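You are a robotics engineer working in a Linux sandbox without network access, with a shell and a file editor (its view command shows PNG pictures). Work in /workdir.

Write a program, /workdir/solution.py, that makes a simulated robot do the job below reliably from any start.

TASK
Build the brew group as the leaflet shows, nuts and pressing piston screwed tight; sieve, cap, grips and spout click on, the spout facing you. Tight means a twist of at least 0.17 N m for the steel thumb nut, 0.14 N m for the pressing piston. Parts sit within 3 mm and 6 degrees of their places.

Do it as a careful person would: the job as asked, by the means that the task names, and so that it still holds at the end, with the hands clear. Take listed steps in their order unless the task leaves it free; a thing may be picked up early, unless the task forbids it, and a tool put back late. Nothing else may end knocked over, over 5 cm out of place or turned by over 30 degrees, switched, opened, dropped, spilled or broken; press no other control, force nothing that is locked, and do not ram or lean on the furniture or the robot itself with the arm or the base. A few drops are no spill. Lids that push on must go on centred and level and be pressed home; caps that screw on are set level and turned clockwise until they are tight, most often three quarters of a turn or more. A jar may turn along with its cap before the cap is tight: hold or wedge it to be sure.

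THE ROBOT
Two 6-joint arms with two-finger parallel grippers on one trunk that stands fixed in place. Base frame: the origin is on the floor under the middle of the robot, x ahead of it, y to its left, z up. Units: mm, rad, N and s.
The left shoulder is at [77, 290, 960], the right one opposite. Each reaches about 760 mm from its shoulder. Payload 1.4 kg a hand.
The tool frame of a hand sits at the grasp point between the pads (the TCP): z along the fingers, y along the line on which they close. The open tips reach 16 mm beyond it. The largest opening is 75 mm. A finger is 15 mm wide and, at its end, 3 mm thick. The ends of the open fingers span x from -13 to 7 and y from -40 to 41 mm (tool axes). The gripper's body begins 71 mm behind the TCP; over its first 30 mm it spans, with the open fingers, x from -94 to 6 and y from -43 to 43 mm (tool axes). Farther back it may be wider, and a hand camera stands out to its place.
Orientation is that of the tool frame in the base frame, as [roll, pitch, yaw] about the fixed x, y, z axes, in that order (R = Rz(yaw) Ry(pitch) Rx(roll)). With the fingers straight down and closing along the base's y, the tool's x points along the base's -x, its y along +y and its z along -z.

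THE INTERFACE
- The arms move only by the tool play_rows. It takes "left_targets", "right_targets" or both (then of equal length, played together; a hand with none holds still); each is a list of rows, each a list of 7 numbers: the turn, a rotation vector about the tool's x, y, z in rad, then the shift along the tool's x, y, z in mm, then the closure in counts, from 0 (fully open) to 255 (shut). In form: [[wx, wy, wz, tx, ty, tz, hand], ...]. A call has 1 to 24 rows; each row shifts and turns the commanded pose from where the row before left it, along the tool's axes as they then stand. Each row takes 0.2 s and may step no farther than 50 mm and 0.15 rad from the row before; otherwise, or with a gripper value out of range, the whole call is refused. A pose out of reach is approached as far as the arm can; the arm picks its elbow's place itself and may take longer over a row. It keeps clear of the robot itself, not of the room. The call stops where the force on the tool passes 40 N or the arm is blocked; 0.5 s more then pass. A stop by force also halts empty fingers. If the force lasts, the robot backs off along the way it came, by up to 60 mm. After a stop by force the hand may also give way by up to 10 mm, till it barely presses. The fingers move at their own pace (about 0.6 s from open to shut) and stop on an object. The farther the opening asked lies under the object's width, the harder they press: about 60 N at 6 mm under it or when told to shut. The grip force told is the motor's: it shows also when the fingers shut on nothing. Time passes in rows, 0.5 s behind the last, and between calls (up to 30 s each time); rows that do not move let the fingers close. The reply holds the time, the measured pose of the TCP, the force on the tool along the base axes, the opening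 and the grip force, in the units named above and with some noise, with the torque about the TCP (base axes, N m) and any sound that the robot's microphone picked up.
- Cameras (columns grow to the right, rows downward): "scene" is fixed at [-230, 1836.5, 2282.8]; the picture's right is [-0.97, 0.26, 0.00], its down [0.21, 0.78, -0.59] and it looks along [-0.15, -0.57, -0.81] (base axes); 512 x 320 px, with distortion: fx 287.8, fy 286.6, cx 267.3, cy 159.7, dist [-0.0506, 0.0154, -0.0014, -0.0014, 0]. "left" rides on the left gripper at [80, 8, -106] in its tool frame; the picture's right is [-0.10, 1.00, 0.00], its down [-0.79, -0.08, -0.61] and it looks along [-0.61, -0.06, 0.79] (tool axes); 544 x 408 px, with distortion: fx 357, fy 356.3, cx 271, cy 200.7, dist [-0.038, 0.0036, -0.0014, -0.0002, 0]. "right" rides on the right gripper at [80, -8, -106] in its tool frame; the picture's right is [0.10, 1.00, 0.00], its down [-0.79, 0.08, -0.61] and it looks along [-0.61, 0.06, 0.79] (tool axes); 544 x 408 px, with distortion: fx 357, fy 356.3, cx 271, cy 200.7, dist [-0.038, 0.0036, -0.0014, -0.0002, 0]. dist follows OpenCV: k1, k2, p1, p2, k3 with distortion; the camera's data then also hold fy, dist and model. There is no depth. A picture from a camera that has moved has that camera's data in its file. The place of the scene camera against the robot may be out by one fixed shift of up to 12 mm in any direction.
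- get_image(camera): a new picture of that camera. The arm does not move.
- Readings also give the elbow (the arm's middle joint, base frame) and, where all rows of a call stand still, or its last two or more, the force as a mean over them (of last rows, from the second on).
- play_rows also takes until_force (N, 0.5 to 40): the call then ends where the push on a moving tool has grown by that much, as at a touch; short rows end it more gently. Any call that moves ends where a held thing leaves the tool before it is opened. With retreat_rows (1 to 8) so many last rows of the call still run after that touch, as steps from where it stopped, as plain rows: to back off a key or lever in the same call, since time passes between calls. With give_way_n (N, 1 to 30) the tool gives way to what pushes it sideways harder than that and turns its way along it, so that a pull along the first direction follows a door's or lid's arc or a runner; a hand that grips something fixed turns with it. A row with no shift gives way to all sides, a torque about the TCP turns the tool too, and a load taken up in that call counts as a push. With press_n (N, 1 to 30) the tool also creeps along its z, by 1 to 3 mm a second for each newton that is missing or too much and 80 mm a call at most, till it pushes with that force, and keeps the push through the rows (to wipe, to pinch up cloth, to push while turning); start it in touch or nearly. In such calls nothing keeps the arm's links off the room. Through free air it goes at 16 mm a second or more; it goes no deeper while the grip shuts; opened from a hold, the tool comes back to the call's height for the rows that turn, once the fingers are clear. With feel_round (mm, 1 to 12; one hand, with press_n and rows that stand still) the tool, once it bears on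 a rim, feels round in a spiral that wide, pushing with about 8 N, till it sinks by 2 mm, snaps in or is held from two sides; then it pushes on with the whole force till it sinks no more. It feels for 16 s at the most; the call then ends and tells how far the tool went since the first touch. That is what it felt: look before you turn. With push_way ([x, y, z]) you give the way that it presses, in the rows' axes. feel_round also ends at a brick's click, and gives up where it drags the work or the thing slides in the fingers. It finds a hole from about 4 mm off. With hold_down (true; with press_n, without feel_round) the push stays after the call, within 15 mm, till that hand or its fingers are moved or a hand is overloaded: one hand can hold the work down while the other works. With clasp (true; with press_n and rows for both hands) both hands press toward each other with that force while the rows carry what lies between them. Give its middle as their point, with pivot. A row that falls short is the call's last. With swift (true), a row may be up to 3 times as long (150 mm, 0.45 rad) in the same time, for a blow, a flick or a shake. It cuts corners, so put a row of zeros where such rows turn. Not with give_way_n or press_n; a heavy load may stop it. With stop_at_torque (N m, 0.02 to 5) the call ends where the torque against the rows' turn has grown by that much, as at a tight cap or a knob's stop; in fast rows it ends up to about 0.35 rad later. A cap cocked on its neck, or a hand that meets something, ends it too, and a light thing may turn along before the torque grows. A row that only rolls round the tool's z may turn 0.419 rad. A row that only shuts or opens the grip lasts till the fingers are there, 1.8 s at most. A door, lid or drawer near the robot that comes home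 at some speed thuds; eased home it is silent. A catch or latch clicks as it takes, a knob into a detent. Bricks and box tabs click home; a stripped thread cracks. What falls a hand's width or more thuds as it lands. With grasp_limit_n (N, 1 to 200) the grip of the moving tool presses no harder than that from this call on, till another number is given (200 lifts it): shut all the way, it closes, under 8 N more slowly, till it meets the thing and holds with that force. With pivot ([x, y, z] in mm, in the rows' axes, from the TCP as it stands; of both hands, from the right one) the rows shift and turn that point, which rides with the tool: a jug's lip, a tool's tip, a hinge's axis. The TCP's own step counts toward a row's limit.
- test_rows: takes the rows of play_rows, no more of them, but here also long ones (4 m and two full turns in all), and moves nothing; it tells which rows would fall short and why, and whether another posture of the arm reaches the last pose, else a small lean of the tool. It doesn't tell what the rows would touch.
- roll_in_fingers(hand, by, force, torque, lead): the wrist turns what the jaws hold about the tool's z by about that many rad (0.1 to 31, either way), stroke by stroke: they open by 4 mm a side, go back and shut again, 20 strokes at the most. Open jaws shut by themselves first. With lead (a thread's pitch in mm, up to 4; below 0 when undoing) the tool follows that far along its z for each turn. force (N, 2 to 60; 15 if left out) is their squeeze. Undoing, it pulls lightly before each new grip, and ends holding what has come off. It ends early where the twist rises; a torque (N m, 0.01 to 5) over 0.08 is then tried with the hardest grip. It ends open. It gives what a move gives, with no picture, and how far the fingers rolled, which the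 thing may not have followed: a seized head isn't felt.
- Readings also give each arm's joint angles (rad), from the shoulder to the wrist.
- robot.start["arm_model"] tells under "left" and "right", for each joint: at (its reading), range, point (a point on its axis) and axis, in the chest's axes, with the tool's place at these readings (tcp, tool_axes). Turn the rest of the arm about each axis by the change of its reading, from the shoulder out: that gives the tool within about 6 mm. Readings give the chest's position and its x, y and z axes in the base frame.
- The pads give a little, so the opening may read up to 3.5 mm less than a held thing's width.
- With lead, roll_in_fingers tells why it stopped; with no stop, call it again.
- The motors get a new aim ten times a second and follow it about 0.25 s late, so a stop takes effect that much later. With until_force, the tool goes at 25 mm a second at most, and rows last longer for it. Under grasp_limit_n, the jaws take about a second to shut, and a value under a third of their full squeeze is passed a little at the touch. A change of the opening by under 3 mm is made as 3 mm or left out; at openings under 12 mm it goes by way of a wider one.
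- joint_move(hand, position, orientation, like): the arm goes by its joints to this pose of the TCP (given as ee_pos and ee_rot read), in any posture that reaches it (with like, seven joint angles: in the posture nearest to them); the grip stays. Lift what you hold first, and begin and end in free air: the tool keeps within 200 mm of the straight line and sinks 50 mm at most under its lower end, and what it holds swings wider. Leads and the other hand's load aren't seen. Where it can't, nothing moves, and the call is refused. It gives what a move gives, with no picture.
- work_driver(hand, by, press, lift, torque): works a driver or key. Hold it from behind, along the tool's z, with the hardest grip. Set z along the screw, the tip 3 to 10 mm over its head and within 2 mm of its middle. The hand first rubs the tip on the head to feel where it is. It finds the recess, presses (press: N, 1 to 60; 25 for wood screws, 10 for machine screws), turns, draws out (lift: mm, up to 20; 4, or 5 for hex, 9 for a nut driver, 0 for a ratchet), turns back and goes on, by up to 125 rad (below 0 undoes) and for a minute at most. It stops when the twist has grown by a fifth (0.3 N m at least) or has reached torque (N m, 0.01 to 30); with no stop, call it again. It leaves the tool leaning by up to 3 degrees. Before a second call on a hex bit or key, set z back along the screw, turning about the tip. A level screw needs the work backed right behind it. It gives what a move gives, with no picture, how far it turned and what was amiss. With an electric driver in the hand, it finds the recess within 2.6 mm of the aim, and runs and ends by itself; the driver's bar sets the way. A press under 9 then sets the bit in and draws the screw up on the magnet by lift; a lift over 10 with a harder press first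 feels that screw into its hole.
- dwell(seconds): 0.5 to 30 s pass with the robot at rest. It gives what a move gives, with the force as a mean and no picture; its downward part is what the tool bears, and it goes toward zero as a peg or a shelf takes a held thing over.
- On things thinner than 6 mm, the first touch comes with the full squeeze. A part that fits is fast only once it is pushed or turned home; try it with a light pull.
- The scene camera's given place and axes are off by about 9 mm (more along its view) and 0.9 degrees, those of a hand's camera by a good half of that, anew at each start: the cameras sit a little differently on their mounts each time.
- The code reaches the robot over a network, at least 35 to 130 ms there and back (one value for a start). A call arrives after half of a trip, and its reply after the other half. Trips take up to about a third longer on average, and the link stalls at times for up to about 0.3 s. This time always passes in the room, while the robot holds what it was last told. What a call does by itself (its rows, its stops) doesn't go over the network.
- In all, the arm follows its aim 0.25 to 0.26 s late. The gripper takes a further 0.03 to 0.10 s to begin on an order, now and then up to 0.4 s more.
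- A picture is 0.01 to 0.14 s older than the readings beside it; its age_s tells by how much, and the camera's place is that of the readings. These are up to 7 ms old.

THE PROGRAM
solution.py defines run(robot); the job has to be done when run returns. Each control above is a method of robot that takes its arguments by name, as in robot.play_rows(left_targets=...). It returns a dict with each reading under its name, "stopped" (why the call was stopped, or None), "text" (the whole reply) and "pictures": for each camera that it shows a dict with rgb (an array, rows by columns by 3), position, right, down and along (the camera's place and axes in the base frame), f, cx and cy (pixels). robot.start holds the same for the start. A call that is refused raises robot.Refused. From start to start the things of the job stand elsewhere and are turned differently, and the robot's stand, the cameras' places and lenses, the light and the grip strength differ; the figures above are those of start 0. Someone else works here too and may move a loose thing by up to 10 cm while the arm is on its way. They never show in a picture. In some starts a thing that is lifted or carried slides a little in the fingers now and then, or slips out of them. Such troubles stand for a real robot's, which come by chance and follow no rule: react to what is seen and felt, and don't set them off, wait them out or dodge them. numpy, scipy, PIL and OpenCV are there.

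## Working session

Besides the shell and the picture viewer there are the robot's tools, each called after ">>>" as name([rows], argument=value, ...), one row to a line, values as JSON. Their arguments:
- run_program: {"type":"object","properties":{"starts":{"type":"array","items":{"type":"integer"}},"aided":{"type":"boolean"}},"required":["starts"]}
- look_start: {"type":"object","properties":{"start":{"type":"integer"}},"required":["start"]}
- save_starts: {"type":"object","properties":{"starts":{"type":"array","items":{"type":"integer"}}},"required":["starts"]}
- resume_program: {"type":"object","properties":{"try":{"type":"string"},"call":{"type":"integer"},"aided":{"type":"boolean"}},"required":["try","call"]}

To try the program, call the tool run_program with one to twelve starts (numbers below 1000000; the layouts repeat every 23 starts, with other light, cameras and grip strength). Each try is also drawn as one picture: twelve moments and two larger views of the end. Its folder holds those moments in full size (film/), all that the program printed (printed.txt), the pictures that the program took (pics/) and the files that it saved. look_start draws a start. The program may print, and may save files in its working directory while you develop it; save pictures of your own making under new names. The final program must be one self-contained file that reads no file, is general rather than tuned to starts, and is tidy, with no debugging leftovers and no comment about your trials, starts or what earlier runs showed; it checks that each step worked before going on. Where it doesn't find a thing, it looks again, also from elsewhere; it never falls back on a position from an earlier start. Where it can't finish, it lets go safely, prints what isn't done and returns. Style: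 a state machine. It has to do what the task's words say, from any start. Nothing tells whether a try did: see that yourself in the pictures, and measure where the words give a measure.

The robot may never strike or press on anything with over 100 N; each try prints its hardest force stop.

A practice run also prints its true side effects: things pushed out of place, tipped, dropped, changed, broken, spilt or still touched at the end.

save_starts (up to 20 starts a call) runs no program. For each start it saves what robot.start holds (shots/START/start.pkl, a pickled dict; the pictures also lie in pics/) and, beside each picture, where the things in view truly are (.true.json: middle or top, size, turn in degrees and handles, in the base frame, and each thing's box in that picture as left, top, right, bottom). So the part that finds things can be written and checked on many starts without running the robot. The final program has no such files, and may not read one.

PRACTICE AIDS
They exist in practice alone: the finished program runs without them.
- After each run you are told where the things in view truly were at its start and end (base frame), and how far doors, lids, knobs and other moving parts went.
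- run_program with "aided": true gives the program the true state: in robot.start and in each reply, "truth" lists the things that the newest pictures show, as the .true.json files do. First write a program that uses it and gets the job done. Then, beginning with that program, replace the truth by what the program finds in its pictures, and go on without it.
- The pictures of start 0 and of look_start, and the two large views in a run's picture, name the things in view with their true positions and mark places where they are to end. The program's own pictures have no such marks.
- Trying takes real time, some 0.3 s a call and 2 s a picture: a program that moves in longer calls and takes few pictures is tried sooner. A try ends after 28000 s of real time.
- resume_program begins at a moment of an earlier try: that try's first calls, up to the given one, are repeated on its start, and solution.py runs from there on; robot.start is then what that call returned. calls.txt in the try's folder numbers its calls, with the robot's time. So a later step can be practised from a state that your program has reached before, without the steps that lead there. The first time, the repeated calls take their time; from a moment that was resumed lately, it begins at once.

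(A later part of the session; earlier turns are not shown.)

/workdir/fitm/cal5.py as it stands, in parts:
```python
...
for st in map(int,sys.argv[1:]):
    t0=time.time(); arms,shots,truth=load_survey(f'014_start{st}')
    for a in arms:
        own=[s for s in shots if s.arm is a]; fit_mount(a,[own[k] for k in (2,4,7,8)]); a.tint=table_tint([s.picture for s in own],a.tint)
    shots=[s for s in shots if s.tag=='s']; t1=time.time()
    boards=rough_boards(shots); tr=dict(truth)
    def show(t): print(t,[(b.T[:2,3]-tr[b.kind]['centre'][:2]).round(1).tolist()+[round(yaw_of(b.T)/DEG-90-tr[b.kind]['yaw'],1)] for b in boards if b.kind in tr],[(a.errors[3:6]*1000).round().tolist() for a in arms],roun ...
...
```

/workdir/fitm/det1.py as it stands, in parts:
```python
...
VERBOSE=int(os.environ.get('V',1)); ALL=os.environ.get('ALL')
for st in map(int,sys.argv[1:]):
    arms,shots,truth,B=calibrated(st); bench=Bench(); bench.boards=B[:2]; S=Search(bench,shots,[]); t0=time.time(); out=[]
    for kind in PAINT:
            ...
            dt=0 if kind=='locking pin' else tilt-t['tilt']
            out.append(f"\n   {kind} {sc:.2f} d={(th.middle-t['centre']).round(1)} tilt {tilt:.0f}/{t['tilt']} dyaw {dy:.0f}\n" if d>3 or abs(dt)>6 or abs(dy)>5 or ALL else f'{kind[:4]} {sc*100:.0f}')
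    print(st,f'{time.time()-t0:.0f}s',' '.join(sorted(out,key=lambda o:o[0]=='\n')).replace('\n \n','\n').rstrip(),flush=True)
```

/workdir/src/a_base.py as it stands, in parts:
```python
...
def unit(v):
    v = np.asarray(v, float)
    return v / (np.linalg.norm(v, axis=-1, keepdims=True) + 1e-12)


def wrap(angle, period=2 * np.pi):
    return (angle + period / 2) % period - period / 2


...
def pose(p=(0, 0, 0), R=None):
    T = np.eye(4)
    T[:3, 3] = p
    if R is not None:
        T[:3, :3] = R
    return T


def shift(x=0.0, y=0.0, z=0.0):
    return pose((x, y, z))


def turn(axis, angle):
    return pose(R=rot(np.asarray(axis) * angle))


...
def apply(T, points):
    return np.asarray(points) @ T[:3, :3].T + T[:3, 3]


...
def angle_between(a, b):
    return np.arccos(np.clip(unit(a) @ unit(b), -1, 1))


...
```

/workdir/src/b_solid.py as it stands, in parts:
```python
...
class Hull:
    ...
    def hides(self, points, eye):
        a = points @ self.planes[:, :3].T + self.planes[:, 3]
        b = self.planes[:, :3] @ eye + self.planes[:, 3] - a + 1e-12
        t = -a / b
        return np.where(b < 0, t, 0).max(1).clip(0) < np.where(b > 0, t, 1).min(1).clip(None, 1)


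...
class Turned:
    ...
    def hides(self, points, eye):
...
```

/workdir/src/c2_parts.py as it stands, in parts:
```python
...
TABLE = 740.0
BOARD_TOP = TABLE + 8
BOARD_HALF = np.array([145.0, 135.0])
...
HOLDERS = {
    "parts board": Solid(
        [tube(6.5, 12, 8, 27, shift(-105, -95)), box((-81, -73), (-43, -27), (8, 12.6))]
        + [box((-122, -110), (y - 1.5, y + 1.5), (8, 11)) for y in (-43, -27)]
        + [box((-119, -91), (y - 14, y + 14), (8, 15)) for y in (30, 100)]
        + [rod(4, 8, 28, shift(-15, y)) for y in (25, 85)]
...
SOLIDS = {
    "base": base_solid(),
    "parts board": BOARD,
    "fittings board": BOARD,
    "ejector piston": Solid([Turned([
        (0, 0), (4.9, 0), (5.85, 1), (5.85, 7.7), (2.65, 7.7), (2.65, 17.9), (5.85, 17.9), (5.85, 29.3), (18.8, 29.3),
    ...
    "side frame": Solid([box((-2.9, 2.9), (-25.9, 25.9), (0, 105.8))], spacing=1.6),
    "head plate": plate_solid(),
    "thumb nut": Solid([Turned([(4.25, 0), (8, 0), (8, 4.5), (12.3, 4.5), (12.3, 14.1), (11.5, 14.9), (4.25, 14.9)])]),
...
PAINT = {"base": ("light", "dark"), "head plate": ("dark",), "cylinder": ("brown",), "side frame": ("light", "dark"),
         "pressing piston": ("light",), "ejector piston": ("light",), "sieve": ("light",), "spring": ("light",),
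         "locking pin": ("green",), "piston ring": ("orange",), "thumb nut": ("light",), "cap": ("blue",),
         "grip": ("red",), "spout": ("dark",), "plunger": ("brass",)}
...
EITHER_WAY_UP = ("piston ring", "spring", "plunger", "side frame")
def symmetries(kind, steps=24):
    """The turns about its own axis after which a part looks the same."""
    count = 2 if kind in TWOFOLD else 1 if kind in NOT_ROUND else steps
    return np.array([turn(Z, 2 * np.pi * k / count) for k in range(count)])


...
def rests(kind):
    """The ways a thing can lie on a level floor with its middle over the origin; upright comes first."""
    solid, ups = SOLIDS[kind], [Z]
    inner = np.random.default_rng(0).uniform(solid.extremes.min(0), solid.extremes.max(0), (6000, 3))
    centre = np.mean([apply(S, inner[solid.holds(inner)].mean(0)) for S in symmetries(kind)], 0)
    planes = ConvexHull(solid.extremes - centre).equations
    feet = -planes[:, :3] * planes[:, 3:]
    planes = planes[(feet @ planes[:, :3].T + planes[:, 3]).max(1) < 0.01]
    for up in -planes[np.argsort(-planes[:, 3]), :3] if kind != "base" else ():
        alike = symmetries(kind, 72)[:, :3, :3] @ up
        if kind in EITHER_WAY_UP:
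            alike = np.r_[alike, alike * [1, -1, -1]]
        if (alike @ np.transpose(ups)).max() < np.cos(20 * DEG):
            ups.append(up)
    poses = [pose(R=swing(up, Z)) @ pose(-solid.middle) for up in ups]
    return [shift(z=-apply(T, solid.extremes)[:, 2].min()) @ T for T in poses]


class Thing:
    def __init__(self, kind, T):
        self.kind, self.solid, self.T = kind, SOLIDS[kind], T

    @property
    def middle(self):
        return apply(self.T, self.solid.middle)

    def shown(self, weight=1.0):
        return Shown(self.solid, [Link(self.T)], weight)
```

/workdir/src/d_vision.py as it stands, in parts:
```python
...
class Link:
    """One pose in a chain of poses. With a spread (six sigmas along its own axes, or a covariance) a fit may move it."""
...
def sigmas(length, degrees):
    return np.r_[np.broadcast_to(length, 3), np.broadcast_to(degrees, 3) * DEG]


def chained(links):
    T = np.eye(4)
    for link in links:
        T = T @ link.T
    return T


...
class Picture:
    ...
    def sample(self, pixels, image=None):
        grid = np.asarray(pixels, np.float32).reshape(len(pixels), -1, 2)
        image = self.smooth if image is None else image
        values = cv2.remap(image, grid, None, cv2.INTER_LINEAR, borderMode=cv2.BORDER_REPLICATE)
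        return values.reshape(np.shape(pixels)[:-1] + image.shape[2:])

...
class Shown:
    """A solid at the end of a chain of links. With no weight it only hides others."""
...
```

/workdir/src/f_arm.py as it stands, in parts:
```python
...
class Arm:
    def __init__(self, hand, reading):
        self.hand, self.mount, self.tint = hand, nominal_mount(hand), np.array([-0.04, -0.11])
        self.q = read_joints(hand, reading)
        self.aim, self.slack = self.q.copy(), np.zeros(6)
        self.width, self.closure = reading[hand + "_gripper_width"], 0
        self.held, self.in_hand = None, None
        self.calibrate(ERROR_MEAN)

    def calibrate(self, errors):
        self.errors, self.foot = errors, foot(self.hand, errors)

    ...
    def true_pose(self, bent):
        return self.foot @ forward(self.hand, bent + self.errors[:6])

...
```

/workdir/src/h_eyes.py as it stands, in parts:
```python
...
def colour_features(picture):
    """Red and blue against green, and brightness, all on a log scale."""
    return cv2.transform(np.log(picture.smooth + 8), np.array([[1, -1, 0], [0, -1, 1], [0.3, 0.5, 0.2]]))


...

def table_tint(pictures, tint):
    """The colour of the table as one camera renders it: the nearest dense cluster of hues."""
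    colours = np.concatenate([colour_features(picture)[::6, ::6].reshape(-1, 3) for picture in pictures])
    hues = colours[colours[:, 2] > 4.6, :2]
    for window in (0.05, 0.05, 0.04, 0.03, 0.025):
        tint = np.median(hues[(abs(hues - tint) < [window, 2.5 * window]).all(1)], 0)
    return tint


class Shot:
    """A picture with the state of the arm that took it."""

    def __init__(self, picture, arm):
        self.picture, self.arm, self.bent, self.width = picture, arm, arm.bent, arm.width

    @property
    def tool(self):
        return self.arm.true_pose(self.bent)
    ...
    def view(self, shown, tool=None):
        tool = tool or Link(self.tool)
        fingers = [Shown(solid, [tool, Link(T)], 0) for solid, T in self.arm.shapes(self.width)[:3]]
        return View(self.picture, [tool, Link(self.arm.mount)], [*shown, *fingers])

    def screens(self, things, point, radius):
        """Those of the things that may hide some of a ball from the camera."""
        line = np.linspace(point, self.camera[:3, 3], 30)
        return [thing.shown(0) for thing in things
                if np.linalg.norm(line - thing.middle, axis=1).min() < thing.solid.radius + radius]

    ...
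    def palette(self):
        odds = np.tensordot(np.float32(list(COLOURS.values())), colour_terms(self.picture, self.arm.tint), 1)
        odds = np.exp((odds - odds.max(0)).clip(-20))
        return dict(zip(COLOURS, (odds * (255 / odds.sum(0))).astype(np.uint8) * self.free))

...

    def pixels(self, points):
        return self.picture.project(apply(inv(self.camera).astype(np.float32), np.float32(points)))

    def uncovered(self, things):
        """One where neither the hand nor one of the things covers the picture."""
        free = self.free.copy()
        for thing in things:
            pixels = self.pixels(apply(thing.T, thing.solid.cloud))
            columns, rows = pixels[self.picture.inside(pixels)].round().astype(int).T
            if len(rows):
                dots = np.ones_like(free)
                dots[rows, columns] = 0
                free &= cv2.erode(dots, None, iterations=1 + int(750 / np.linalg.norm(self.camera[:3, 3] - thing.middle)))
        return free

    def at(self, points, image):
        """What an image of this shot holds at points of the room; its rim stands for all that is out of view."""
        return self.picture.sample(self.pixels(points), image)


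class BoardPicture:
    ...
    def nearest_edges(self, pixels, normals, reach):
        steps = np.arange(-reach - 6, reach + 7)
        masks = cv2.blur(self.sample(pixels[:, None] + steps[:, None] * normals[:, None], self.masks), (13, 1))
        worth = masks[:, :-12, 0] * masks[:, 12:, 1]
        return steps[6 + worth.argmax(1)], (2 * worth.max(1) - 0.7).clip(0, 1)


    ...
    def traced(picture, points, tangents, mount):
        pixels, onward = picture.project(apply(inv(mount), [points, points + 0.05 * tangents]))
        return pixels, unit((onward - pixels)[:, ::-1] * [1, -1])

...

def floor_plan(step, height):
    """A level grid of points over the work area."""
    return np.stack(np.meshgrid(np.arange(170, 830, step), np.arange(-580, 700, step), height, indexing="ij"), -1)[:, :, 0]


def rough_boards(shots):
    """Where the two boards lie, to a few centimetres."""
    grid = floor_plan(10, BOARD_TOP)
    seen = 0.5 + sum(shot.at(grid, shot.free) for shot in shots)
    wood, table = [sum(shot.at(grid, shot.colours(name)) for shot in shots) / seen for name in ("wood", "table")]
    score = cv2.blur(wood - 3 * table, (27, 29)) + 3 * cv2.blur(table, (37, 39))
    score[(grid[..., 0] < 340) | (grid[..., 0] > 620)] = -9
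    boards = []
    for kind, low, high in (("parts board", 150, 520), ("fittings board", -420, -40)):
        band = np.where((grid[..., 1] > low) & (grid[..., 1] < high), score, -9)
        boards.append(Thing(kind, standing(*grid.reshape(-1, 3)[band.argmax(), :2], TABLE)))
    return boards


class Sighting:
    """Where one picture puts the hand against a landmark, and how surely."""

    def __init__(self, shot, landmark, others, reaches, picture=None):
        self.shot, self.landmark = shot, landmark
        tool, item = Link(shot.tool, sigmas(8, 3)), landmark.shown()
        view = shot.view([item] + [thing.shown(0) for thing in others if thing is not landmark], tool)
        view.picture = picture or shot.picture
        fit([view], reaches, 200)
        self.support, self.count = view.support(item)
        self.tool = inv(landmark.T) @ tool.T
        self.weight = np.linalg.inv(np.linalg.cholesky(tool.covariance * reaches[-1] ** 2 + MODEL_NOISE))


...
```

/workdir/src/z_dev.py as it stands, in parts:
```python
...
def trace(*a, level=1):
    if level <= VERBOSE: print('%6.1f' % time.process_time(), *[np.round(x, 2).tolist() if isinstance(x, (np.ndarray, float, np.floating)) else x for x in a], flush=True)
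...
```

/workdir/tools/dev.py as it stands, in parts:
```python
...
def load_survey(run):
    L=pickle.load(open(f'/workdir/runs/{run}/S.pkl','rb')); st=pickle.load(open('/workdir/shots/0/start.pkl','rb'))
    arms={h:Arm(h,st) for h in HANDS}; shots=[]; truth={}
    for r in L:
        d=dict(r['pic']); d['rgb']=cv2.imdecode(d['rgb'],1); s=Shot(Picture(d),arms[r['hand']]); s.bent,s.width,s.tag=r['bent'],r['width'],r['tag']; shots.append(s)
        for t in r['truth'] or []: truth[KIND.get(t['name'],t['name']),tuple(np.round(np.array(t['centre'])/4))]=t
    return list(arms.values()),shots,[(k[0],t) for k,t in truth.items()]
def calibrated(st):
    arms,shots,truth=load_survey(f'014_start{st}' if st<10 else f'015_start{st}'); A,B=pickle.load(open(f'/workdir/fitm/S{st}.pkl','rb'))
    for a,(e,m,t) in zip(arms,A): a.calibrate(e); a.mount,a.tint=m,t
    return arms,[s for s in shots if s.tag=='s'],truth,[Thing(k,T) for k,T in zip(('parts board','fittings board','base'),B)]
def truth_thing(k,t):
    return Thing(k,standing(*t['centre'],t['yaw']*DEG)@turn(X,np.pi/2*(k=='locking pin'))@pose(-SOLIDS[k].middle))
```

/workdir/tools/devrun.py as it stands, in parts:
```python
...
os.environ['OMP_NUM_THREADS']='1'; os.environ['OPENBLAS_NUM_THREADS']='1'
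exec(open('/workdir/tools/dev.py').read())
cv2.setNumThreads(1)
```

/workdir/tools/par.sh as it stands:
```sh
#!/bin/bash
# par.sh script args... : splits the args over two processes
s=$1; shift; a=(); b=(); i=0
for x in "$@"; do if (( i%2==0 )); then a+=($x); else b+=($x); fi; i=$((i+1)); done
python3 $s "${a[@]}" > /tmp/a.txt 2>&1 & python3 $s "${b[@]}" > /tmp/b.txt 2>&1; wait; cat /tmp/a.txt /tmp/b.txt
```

View /workdir/pics/a.png

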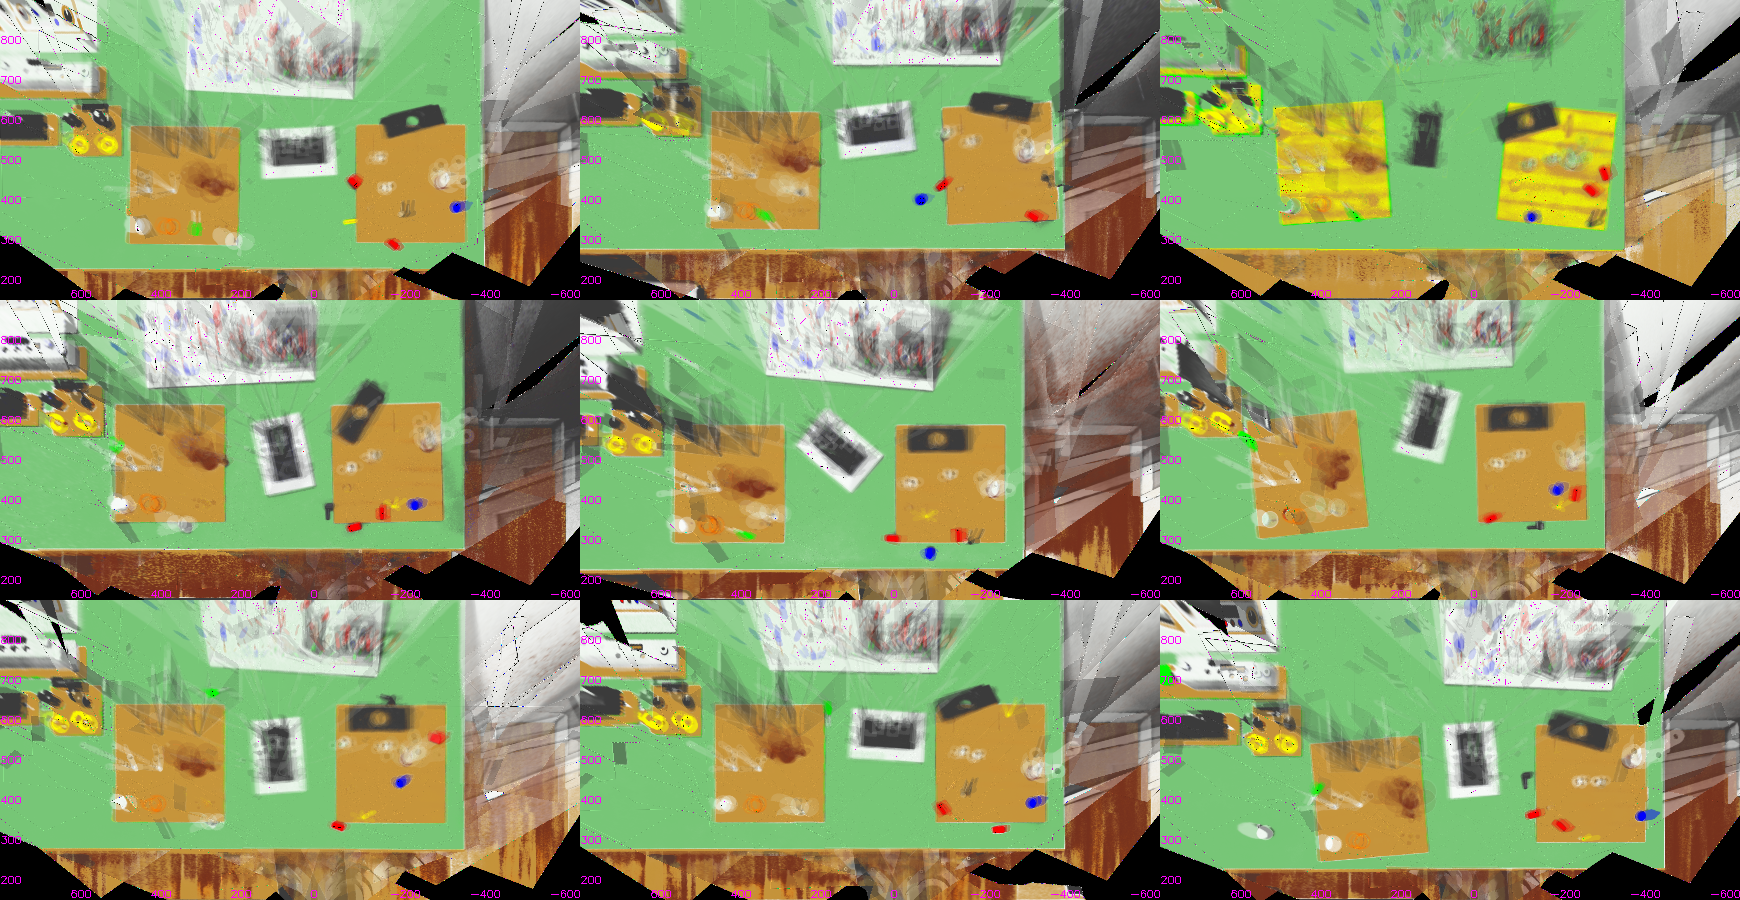

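```bash
cd /workdir && python3 - <<'E'
p='src/h_eyes.py'; s=open(p).read()
a=s.index("def table_tint"); b=s.index("class Shot")
s=s[:a]+'''def table_tint(pictures):
    """The colour of the table as one camera renders it: the greenest dense cluster of hues."""
    colours = np.concatenate([colour_features(picture)[::6, ::6].reshape(-1, 3) for picture in pictures])
    hues = colours[colours[:, 2] > 4.6, :2]
    tint = np.median(hues[hues[:, 0] <= np.percentile(hues[:, 0], 25)], 0)
    for _ in range(3):
        tint = np.median(hues[(abs(hues - tint) < [0.025, 0.07]).all(1)], 0)
    return tint


'''+s[b:]
a=s.index("def floor_plan"); b=s.index("def rough_boards")
s=s[:a]+s[b:]
a=s.index("def rough_boards"); b=s.index("class Sighting")
s=s[:a]+'''def colour_plan(shots, name):
    """For each cell of the plan, the share of the pictures that show a colour there, and their number."""
    seen = sum(shot.at(PLAN, shot.free) for shot in shots)
    return sum(shot.at(PLAN, shot.colours(name)) for shot in shots) / (seen + 0.3), seen


def rough_boards(shots):
    """Where the two boards lie, to a few centimetres."""
    (wood, _), (table, _) = colour_plan(shots, "wood"), colour_plan(shots, "table")
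    score = cv2.blur(wood - 3 * table, (67, 73)) + 3 * cv2.blur(table, (93, 97))
    score[(PLAN[..., 0] < 340) | (PLAN[..., 0] > 620)] = -9
    boards = []
    for kind, low, high in (("parts board", 150, 520), ("fittings board", -420, -40)):
        band = np.where((PLAN[..., 1] > low) & (PLAN[..., 1] < high), score, -9)
        boards.append(Thing(kind, pose(PLAN.reshape(-1, 3)[band.argmax()])))
    return boards


'''+s[b:]
s=s.replace('''    def uncovered(self''','''    def floor_points(self, step):
        """Where the rays of a coarse grid of pixels meet the level of the table."""
        pixels = np.stack(np.meshgrid(*[np.arange(step / 2 - 0.5, size, step) for size in self.free.shape[::-1]]), -1)
        rays, eye = self.picture.rays(pixels) @ self.camera[:3, :3].T, self.camera[:3, 3]
        return (eye + rays * (TABLE - eye[2]) / rays[:, 2:].clip(None, -0.01)).reshape(*pixels.shape[:2], 3)

    def uncovered(self''',1)
open(p,'w').write(s)
s=open('fitm/cal5.py').read().replace("in own],a.tint)","in own])").replace("load_survey(f'014_start{st}')","load_survey(f'014_start{st}' if st<10 else f'015_start{st}')"); open('fitm/cal5.py','w').write(s)
p='src/f_arm.py'; s=open(p).read().replace("np.array([-0.04, -0.11])","np.zeros(2)"); open(p,'w').write(s)
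p='src/c2_parts.py'; s=open(p).read()
s=s.replace('''    planes = planes[(feet @ planes[:, :3].T + planes[:, 3]).max(1) < 0.01]
''','''    planes = planes[(feet @ planes[:, :3].T + planes[:, 3]).max(1) < 0.002]
''')
open(p,'w').write(s)
E
cat > src/g_bench.py <<'E'
# ---------------------------------------------------------------- what stands on the bench

CELL = 4.0
PLAN = np.stack(np.meshgrid(np.arange(120, 900, CELL), np.arange(-640, 780, CELL), TABLE, indexing="ij"), -1)[:, :, 0]


def on_plan(values, points):
    cells = ((np.asarray(points) - PLAN[0, 0])[..., :2] / CELL).round().astype(int).clip(0, np.subtract(values.shape, 1))
    return values[cells[..., 0], cells[..., 1]]


def depth_in(mask):
    """How far inside a mask on the plan each cell lies."""
    return CELL * cv2.distanceTransform(np.uint8(mask), cv2.DIST_L2, 5)


class Bench:
    def __init__(self, boards, table, seen):
        """Takes the share of table colour and the number of views for each cell of the plan."""
        self.boards, self.things = boards, []
        self.holders = np.concatenate([apply(board.T, HOLDERS[board.kind].cloud) for board in boards])
        between = ((PLAN[..., 1] < boards[0].T[1, 3]) & (PLAN[..., 1] > boards[1].T[1, 3])
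                   & (abs(PLAN[..., 0] - np.mean([board.T[0, 3] for board in boards]) - 20) < 165))
        ours = (table > 0.4) | between | (self.ground(PLAN, 4) > TABLE)
        self.foreign = cv2.morphologyEx(np.uint8(~ours), cv2.MORPH_OPEN, np.ones((19, 19))) > 0
        corner = np.percentile(PLAN[~self.foreign], 0.5, axis=0)
        taken = self.foreign & (seen > 0) & (PLAN[..., 0] > corner[0] + 150) & (PLAN[..., 1] > corner[1] + 40)
        self.clutter = TABLE + taken * (35 + 2.2 * depth_in(taken)).clip(0, 330)
        self.room = depth_in(~self.foreign)

    def ground(self, points, margin=0.0):
        """The height of the table or board under each point."""
        over = [(abs(apply(inv(board.T), points)[..., :2]) < BOARD_HALF + margin).all(-1) for board in self.boards]
        return np.where(np.any(over, 0), BOARD_TOP, TABLE)

    def uneven(self, points, margin=3.0):
        """Whether a board's edge or a holder lies under the points."""
        step = self.ground(points, margin).max() > self.ground(points, -margin).min()
        return step or cKDTree(points[:, :2]).query(self.holders[:, :2], distance_upper_bound=margin + 2)[0].min() < np.inf


E
cat > src/i_find.py <<'E'
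# ---------------------------------------------------------------- finding things

LYING_FLAT, LYING_ANYHOW = sigmas((5, 5, 0.1), (0.1, 0.1, 12)), sigmas((5, 5, 2), (8, 8, 12))


def painted(kind, points):
    """Which points of a part bear its telling colour."""
    if kind == "head plate":
        return np.hypot(points[:, 0], points[:, 1]) > 19.5
    return points[:, 2] > (31 if kind == "locking pin" else -1)


@functools.cache
def probes(kind, count=48):
    """Points spread evenly over a part's coloured faces."""
    cloud = SOLIDS[kind].cloud[painted(kind, SOLIDS[kind].cloud)]
    chosen, gaps = [], np.linalg.norm(cloud - cloud.mean(0), axis=1) + 1000
    for _ in range(count):
        chosen.append(cloud[gaps.argmax()])
        gaps = np.minimum(gaps, np.linalg.norm(cloud - chosen[-1], axis=1))
    return np.array(chosen)


def lean_of(kind, T):
    lean = angle_between(T[:3, 2], Z)
    return min(lean, np.pi - lean) if kind in EITHER_WAY_UP else lean


def likeness(kind, shot, view, item):
    """How well a picture bears out a fitted part (0 to 1), and the number of edge points that tell."""
    edges = view.edges(item, 200)
    if len(edges[0]) < 10:
        return 0.0, 0
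    _, pixels, normals = view.traced(item, edges)
    miss, clear = shot.picture.nearest_edges(pixels, normals, 2)
    on_edge = np.average(clear * np.exp(-(miss / 1.2) ** 2), weights=np.where(edges[3], 1, 0.4))
    rim = edges[3] & painted(kind, edges[0])
    eye = apply(inv(chained(item.links)), chained(view.camera)[:3, 3])
    beside = edges[0] + 1.5 * edges[2]
    rim[rim] = ~item.solid.hides((2 * beside - eye)[rim], eye)
    inside, outside = shot.colours_at([pixels - 2 * normals, pixels + 2.5 * normals], PAINT[kind])
    return (on_edge + ((inside - outside) * rim).sum() / (rim.sum() + 3)) / 2, len(pixels)


def fit_thing(kind, T, shots, others, spread, reaches=(6, 5, 4, 3, 2, 1.5)):
    """Fits a part near a pose to some pictures. Gives its likeness and pose."""
    solid = SOLIDS[kind]
    place = Link(pose(apply(T, solid.middle)), spread)
    item = Shown(solid, [place, Link(inv(place.T) @ T)])
    views = [shot.view([item] + shot.screens(others, place.T[:3, 3], solid.radius), Link(shot.tool, sigmas(0.25, 0.02)))
             for shot in shots]
    fit(views, reaches, 160)
    scores, counts = np.transpose([likeness(kind, shot, view, item) for shot, view in zip(shots, views)])
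    counts *= [(300 / np.linalg.norm(shot.camera[:3, 3] - place.T[:3, 3])) ** 2 for shot in shots]
    return scores @ counts / (counts.sum() + 10), chained(item.links)


class Search:
    """Looks for things in a set of pictures: by their colours first, then by their edges."""

    def __init__(self, bench, shots, known):
        self.bench, self.shots, self.known = bench, shots, list(known)
        self.free = {shot: shot.uncovered(known) & ~on_plan(bench.foreign, shot.floor_points(4)).repeat(4, 0).repeat(4, 1)
                     for shot in shots}
        self.votes = {}

    def add(self, thing):
        self.known.append(thing)
        for shot in self.shots:
            self.free[shot] &= shot.uncovered([thing])

    def evidence(self, points, shots):
        """The share of the pictures that show the colour sought at each point."""
        votes = sum(np.float32(shot.at(points, self.votes[shot])) for shot in shots)
        return votes[..., 0] / (votes[..., 1] + 75)

    def best_shots(self, point, radius, most):
        """Near and clear views of a place, from different sides."""
        points = point + 0.5 * radius * np.array(list(itertools.product((-1, 0, 1), (-1, 0, 1), [0])))
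        ways = np.array([shot.camera[:3, 3] - point for shot in self.shots])
        worth = np.array([shot.at(points, self.free[shot]).mean() for shot in self.shots]) / np.linalg.norm(ways, axis=1)
        chosen = []
        while len(chosen) < most and worth.max() > 1 / 1500:
            chosen.append(worth.argmax())
            worth *= (0.5 + np.linalg.norm(unit(ways) - unit(ways[chosen[-1]]), axis=1)).clip(0, 1)
            worth[chosen] = 0
        return [self.shots[k] for k in chosen]

    def spots(self, kind, count, near, within):
        """Where the colour of a part is densest."""
        solid, ground = SOLIDS[kind], self.bench.ground(PLAN)[..., None] - TABLE
        size = np.ptp(solid.extremes, axis=0)
        levels = [self.evidence(PLAN + (ground + z) * Z, self.shots) for z in np.arange(7, np.clip(size[2], 8, 60), 13)]
        density = cv2.GaussianBlur(sum(np.power(levels, 3)), (0, 0), np.sort(size)[1] / 3 / CELL)
        density[self.bench.foreign | (np.linalg.norm(PLAN[..., :2] - near[:2], axis=2) > within)] = 0
        for _ in range(count):
            peak = np.unravel_index(density.argmax(), density.shape)
            if density[peak] > 0.015:
                yield PLAN[peak] + ground[peak] * Z
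            density[np.linalg.norm(PLAN - PLAN[peak], axis=2) < solid.radius + 10] = 0

    def best_cover(self, kind, T, reach, yaws, shots):
        """Of the poses round T, the one that covers most of the colour sought."""
        points = apply(T, probes(kind))
        centre, span = points.mean(0), np.linspace(-reach, reach, 5)
        moves = np.array([shift(x, y) @ pose(centre) for x in span for y in span])[:, None]
        moves = (moves @ np.array([turn(Z, yaw * DEG) @ pose(-centre) for yaw in yaws])).reshape(-1, 4, 4)
        cover = (self.evidence(points @ moves[:, :3, :3].transpose(0, 2, 1) + moves[:, None, :3, 3], shots) ** 2).mean(1)
        return cover.max(), moves[cover.argmax()] @ T

    def guesses(self, kind, spot, shots):
        """The likeliest poses near a spot, over all the ways that a part can lie."""
        radius, found = SOLIDS[kind].radius, []
        around = spot + radius * np.array(list(itertools.product(*[np.linspace(-0.6, 0.6, 9)] * 2, [0])))
        levels = np.arange(self.bench.ground(around).min(), 757, 7.7) if self.bench.uneven(around) else spot[2:]
        for rest in rests(kind):
            yaws = np.arange(0, 360 / len(symmetries(kind)) if abs(rest[2, 2]) > 0.99 else 360, 15)
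            centred = pose((spot - apply(rest, probes(kind)).mean(0)) * [1, 1, 0]) @ rest
            for sector, level in itertools.product(np.array_split(yaws, -(-len(yaws) // 12)), levels):
                _, T = self.best_cover(kind, shift(z=level) @ centred, 3 + radius / 4, sector, shots)
                cover, T = self.best_cover(kind, T, 1 + radius / 12, (-5, 0, 5), shots)
                found.append((cover * (1 - 0.06 * lean_of(kind, T)), T))
        found.sort(key=first, reverse=True)
        return [T for cover, T in found[:6] if cover > max(0.06, 0.75 * found[0][0])]

    def fitted(self, kind, T, shots):
        """A guess fitted as it lies flat, or as it leans where there is something to lean on."""
        reaches = (12, 9) * (SOLIDS[kind].radius > 50).item() + (6, 5, 4, 3, 2, 1.5)
        score, T = fit_thing(kind, T, shots, self.known, LYING_FLAT, reaches)
        points = apply(T, SOLIDS[kind].cloud)
        if kind != "base" and self.bench.uneven(points):
            leaning = fit_thing(kind, T, shots, self.known, LYING_ANYHOW, (6, 6) + reaches)
            score, T = leaning if leaning[0] > score + 0.03 else (score, T)
        elif abs(points[:, 2].min() - self.bench.ground(points).min()) > 4:
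            score -= 0.3
        return score - 0.03 * lean_of(kind, T) * (kind != "locking pin"), T

    def find(self, kind, near=np.zeros(3), within=2000):
        """The likeness and pose of the best match for a part."""
        self.votes = {shot: np.dstack([sum(shot.palette[name] for name in PAINT[kind]) * free, 255 * free])
                      for shot, free in self.free.items()}
        best = 0.0, None
        for spot in self.spots(kind, 7, near, within):
            shots = self.best_shots(spot + SOLIDS[kind].radius / 3 * Z, SOLIDS[kind].radius, 4)
            fits = [self.fitted(kind, T, shots) for T in self.guesses(kind, spot, shots)] if shots else []
            trace('     ', kind, spot, len(shots), [(round(s, 2), round(lean_of(kind, T) / DEG)) for s, T in fits], level=2)
            best = max([best, *fits], key=first)
            if best[0] > 0.6:
                break
        return best


E
python3 - <<'E'
p='/workdir/src/h_eyes.py'; s=open(p).read()
s=s.replace('''    def pixels(self''','''    def colours_at(self, pixels, names):
        return sum(self.picture.sample(pixels, self.palette[name]) / 255 for name in names)

    def pixels(self''',1)
s=s.replace('''    @property
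    def tool(self):
        return self.arm.true_pose(self.bent)

    @property
    def camera(self):
        return self.tool @ self.arm.mount
''','''    def locate(self):
        """Takes up the arm's latest calibration."""
        self.tool = self.arm.true_pose(self.bent)
        self.camera = self.tool @ self.arm.mount
''').replace("arm, arm.bent, arm.width\n","arm, arm.bent, arm.width\n        self.locate()\n")
open(p,'w').write(s)
p='/workdir/tools/dev.py'; s=open(p).read()
s=s.replace("a.mount,a.tint=m,t\n","a.mount,a.tint=m,t\n    for s in shots: s.locate()\n"); open(p,'w').write(s)
p='/workdir/fitm/cal5.py'; s=open(p).read()
s=s.replace("for st in map","_c=calibrate\ndef calibrate(a,S):\n    _c(a,S)\n    for s in shots: s.locate()\nfor st in map").replace("    boards=rough_boards","    for s in shots: s.locate()\n    boards=rough_boards"); open(p,'w').write(s)
p='/workdir/fitm/det1.py'; s=open(p).read()
s=s.replace("bench=Bench(); bench.boards=B[:2];","bench=Bench(B[:2],*colour_plan(shots,'table'));").replace("sc>.4","sc>.3").replace("d>3 or abs(dt)>6 or abs(dy)>5","d>4 or abs(dt)>8 or abs(wrap(dy,180 if kind=='base' else 360))>5").replace(".round(1)} tilt",".round().astype(int).tolist()} tilt"); open(p,'w').write(s)
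E
tools/par.sh fitm/cal5.py 0 1 2 3 4 5 6 7 8 9 | grep -c fine;  tools/par.sh fitm/det1.py 0 1 2 3
```

```text
10
0 40s base 53 head 62 cyli 63 side 61 spri 74 lock 68 pist 59 cap 77 grip 64 spou 61 plun 61 
   side frame 0.32 d=[160, -298, -58] tilt 90/0 dyaw 54
   pressing piston 0.18 d=[238, 338, -8] tilt 0/0 dyaw 0
   ejector piston 0.14 d=[402, 100, -16] tilt 65/0 dyaw 0
   sieve 0.68 d=[1, 2, -7] tilt 0/0 dyaw 0
   spring 0.35 d=[260, -67, -30] tilt 90/0 dyaw 0
   thumb nut 0.32 d=[171, 229, -4] tilt 46/0 dyaw 0
   thumb nut 0.28 d=[176, 324, -4] tilt 46/0 dyaw 0
   grip NONE
2 37s base 58 head 64 cyli 65 side 65 pres 58 spri 78 spri 77 lock 67 pist 73 grip 76 grip 71 
   side frame 0.29 d=[158, -319, -58] tilt 90/0 dyaw 17
   ejector piston 0.13 d=[165, -446, -16] tilt 65/0 dyaw 0
   sieve 0.21 d=[348, -545, 1] tilt 90/0 dyaw 0
   thumb nut 0.28 d=[243, 33, -4] tilt 46/0 dyaw 0
   thumb nut 0.28 d=[243, 33, -4] tilt 46/0 dyaw 0
   cap 0.69 d=[-3, -1, 4] tilt 1/0 dyaw 0
   spout 0.34 d=[318, -95, -11] tilt 90/0 dyaw 113
   plunger 0.62 d=[-4, -2, 8] tilt 4/0 dyaw 0
1 36s base 60 head 55 cyli 66 side 60 side 71 pres 56 siev 59 lock 65 pist 64 cap 75 grip 0.63? spou 0.70? plun 78 
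   ejector piston 0.15 d=[333, -383, -16] tilt 65/0 dyaw 0
   spring 0.38 d=[288, -593, -30] tilt 90/0 dyaw 0
   spring 0.35 d=[288, -502, -30] tilt 90/0 dyaw 0
   thumb nut 0.33 d=[187, 41, -4] tilt 46/0 dyaw 0
   thumb nut 0.30 d=[188, 155, -4] tilt 46/0 dyaw 0
   grip NONE
3 27s base 67 head 67 cyli 65 lock 71 pist 72 cap 76 grip 64 spou 66 plun 79 
   side frame 0.29 d=[149, -238, -58] tilt 90/0 dyaw 34
   side frame 0.29 d=[149, -238, -58] tilt 90/0 dyaw 34
   pressing piston 0.18 d=[170, 678, -8] tilt 0/0 dyaw 0
   ejector piston 0.17 d=[369, 15, -8] tilt 65/0 dyaw 0
   sieve 0.16 d=[315, -391, 1] tilt 90/0 dyaw 0
   spring 0.50 d=[232, -357, -30] tilt 90/0 dyaw 0
   spring 0.37 d=[228, -275, -30] tilt 90/0 dyaw 0
   thumb nut 0.40 d=[-84, 541, 12] tilt 46/0 dyaw 0
   thumb nut 0.39 d=[228, 245, -4] tilt 46/0 dyaw 0
   grip 0.69 d=[-1, -2, 0] tilt 90/90 dyaw 59
```

```bash
cd /workdir && ls -la src tools fitm | head -120 && wc -l src/*.py
```

```text
fitm:
total 4104
drwxr-xr-x  2 agent agent   4096 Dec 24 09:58 .
drwxr-xr-x 10 agent agent   4096 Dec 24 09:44 ..
-rw-r--r--  1 agent agent 365670 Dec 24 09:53 C0.pkl
-rw-r--r--  1 agent agent 365914 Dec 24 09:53 C1.pkl
-rw-r--r--  1 agent agent 330541 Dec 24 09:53 C3.pkl
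-rw-r--r--  1 agent agent 359471 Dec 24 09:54 C4.pkl
-rw-r--r--  1 agent agent 369183 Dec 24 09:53 C5.pkl
-rw-r--r--  1 agent agent 387351 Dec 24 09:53 C6.pkl
-rw-r--r--  1 agent agent 392677 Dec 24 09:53 C7.pkl
-rw-r--r--  1 agent agent 354525 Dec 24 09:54 C8.pkl
-rw-r--r--  1 agent agent 378699 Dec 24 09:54 C9.pkl
-rw-r--r--  1 agent agent   1278 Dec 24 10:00 S0.pkl
-rw-r--r--  1 agent agent   1278 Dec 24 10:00 S1.pkl
-rw-r--r--  1 agent agent   1278 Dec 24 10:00 S2.pkl
-rw-r--r--  1 agent agent   1278 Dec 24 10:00 S3.pkl
-rw-r--r--  1 agent agent   1278 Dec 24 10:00 S4.pkl
-rw-r--r--  1 agent agent   1278 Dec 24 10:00 S5.pkl
-rw-r--r--  1 agent agent   1278 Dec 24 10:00 S6.pkl
-rw-r--r--  1 agent agent   1278 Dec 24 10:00 S7.pkl
-rw-r--r--  1 agent agent   1278 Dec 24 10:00 S8.pkl
-rw-r--r--  1 agent agent   1278 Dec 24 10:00 S9.pkl
-rw-r--r--  1 agent agent   2586 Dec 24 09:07 base0.py
-rw-r--r--  1 agent agent    606 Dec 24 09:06 base1.py
-rw-r--r--  1 agent agent    720 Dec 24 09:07 base2.py
-rw-r--r--  1 agent agent   1009 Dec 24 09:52 board1.py
-rw-r--r--  1 agent agent 133601 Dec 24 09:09 cal1.pkl
-rw-r--r--  1 agent agent   1212 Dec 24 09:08 cal1.py
-rw-r--r--  1 agent agent 122880 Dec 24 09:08 cal12.pkl
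-rw-r--r--  1 agent agent 130880 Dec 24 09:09 cal14.pkl
-rw-r--r--  1 agent agent 125625 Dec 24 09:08 cal16.pkl
-rw-r--r--  1 agent agent    618 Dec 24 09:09 cal2.py
-rw-r--r--  1 agent agent   2194 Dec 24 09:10 cal3.py
-rw-r--r--  1 agent agent    156 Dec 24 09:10 cal4.py
-rw-r--r--  1 agent agent   2155 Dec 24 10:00 cal5.py
-rw-r--r--  1 agent agent  96406 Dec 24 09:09 cal7.pkl
-rw-r--r--  1 agent agent 128164 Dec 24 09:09 cal9.pkl
-rw-r--r--  1 agent agent    597 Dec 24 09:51 col0.py
-rw-r--r--  1 agent agent   2418 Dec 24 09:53 col1.py
-rw-r--r--  1 agent agent    745 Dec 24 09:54 col2.py
-rw-r--r--  1 agent agent   1896 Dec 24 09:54 col3.py
-rw-r--r--  1 agent agent   4083 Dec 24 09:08 common.py
-rw-r--r--  1 agent agent   1372 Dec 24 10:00 det1.py
-rw-r--r--  1 agent agent   4411 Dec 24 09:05 finger.py
-rw-r--r--  1 agent agent    787 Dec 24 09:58 mos.py
-rw-r--r--  1 agent agent   2331 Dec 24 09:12 mounts.pkl
-rw-r--r--  1 agent agent   6607 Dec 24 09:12 parts.py

src:
total 96
drwxr-xr-x  2 agent agent  4096 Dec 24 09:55 .
drwxr-xr-x 10 agent agent  4096 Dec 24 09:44 ..
-rw-r--r--  1 agent agent  2272 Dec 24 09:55 a_base.py
-rw-r--r--  1 agent agent 10591 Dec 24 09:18 b_solid.py
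-rw-r--r--  1 agent agent  2568 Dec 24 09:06 c1_gripper.py
-rw-r--r--  1 agent agent  6886 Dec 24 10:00 c2_parts.py
-rw-r--r--  1 agent agent 10312 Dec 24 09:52 d_vision.py
-rw-r--r--  1 agent agent  3370 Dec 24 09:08 e_kinematics.py
-rw-r--r--  1 agent agent  9046 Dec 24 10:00 f_arm.py
-rw-r--r--  1 agent agent  2154 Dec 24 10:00 g_bench.py
-rw-r--r--  1 agent agent 10454 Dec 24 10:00 h_eyes.py
-rw-r--r--  1 agent agent  8249 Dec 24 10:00 i_find.py
-rw-r--r--  1 agent agent   583 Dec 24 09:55 z_dev.py

tools:
total 40
drwxr-xr-x  2 agent agent 4096 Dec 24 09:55 .
drwxr-xr-x 10 agent agent 4096 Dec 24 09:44 ..
-rw-r--r--  1 agent agent 6751 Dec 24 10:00 dev.py
-rw-r--r--  1 agent agent  148 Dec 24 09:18 devrun.py
-rw-r--r--  1 agent agent  687 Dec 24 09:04 grid.py
-rw-r--r--  1 agent agent  744 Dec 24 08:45 mlog.py
-rw-r--r--  1 agent agent  580 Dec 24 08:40 mont.py
-rwxr-xr-x  1 agent agent  299 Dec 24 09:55 par.sh
-rw-r--r--  1 agent agent  548 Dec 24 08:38 tab.py
   95 src/a_base.py
  220 src/b_solid.py
   48 src/c1_gripper.py
  132 src/c2_parts.py
  210 src/d_vision.py
   77 src/e_kinematics.py
  186 src/f_arm.py
   41 src/g_bench.py
  208 src/h_eyes.py
  152 src/i_find.py
   10 src/z_dev.py
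 1379 total
```

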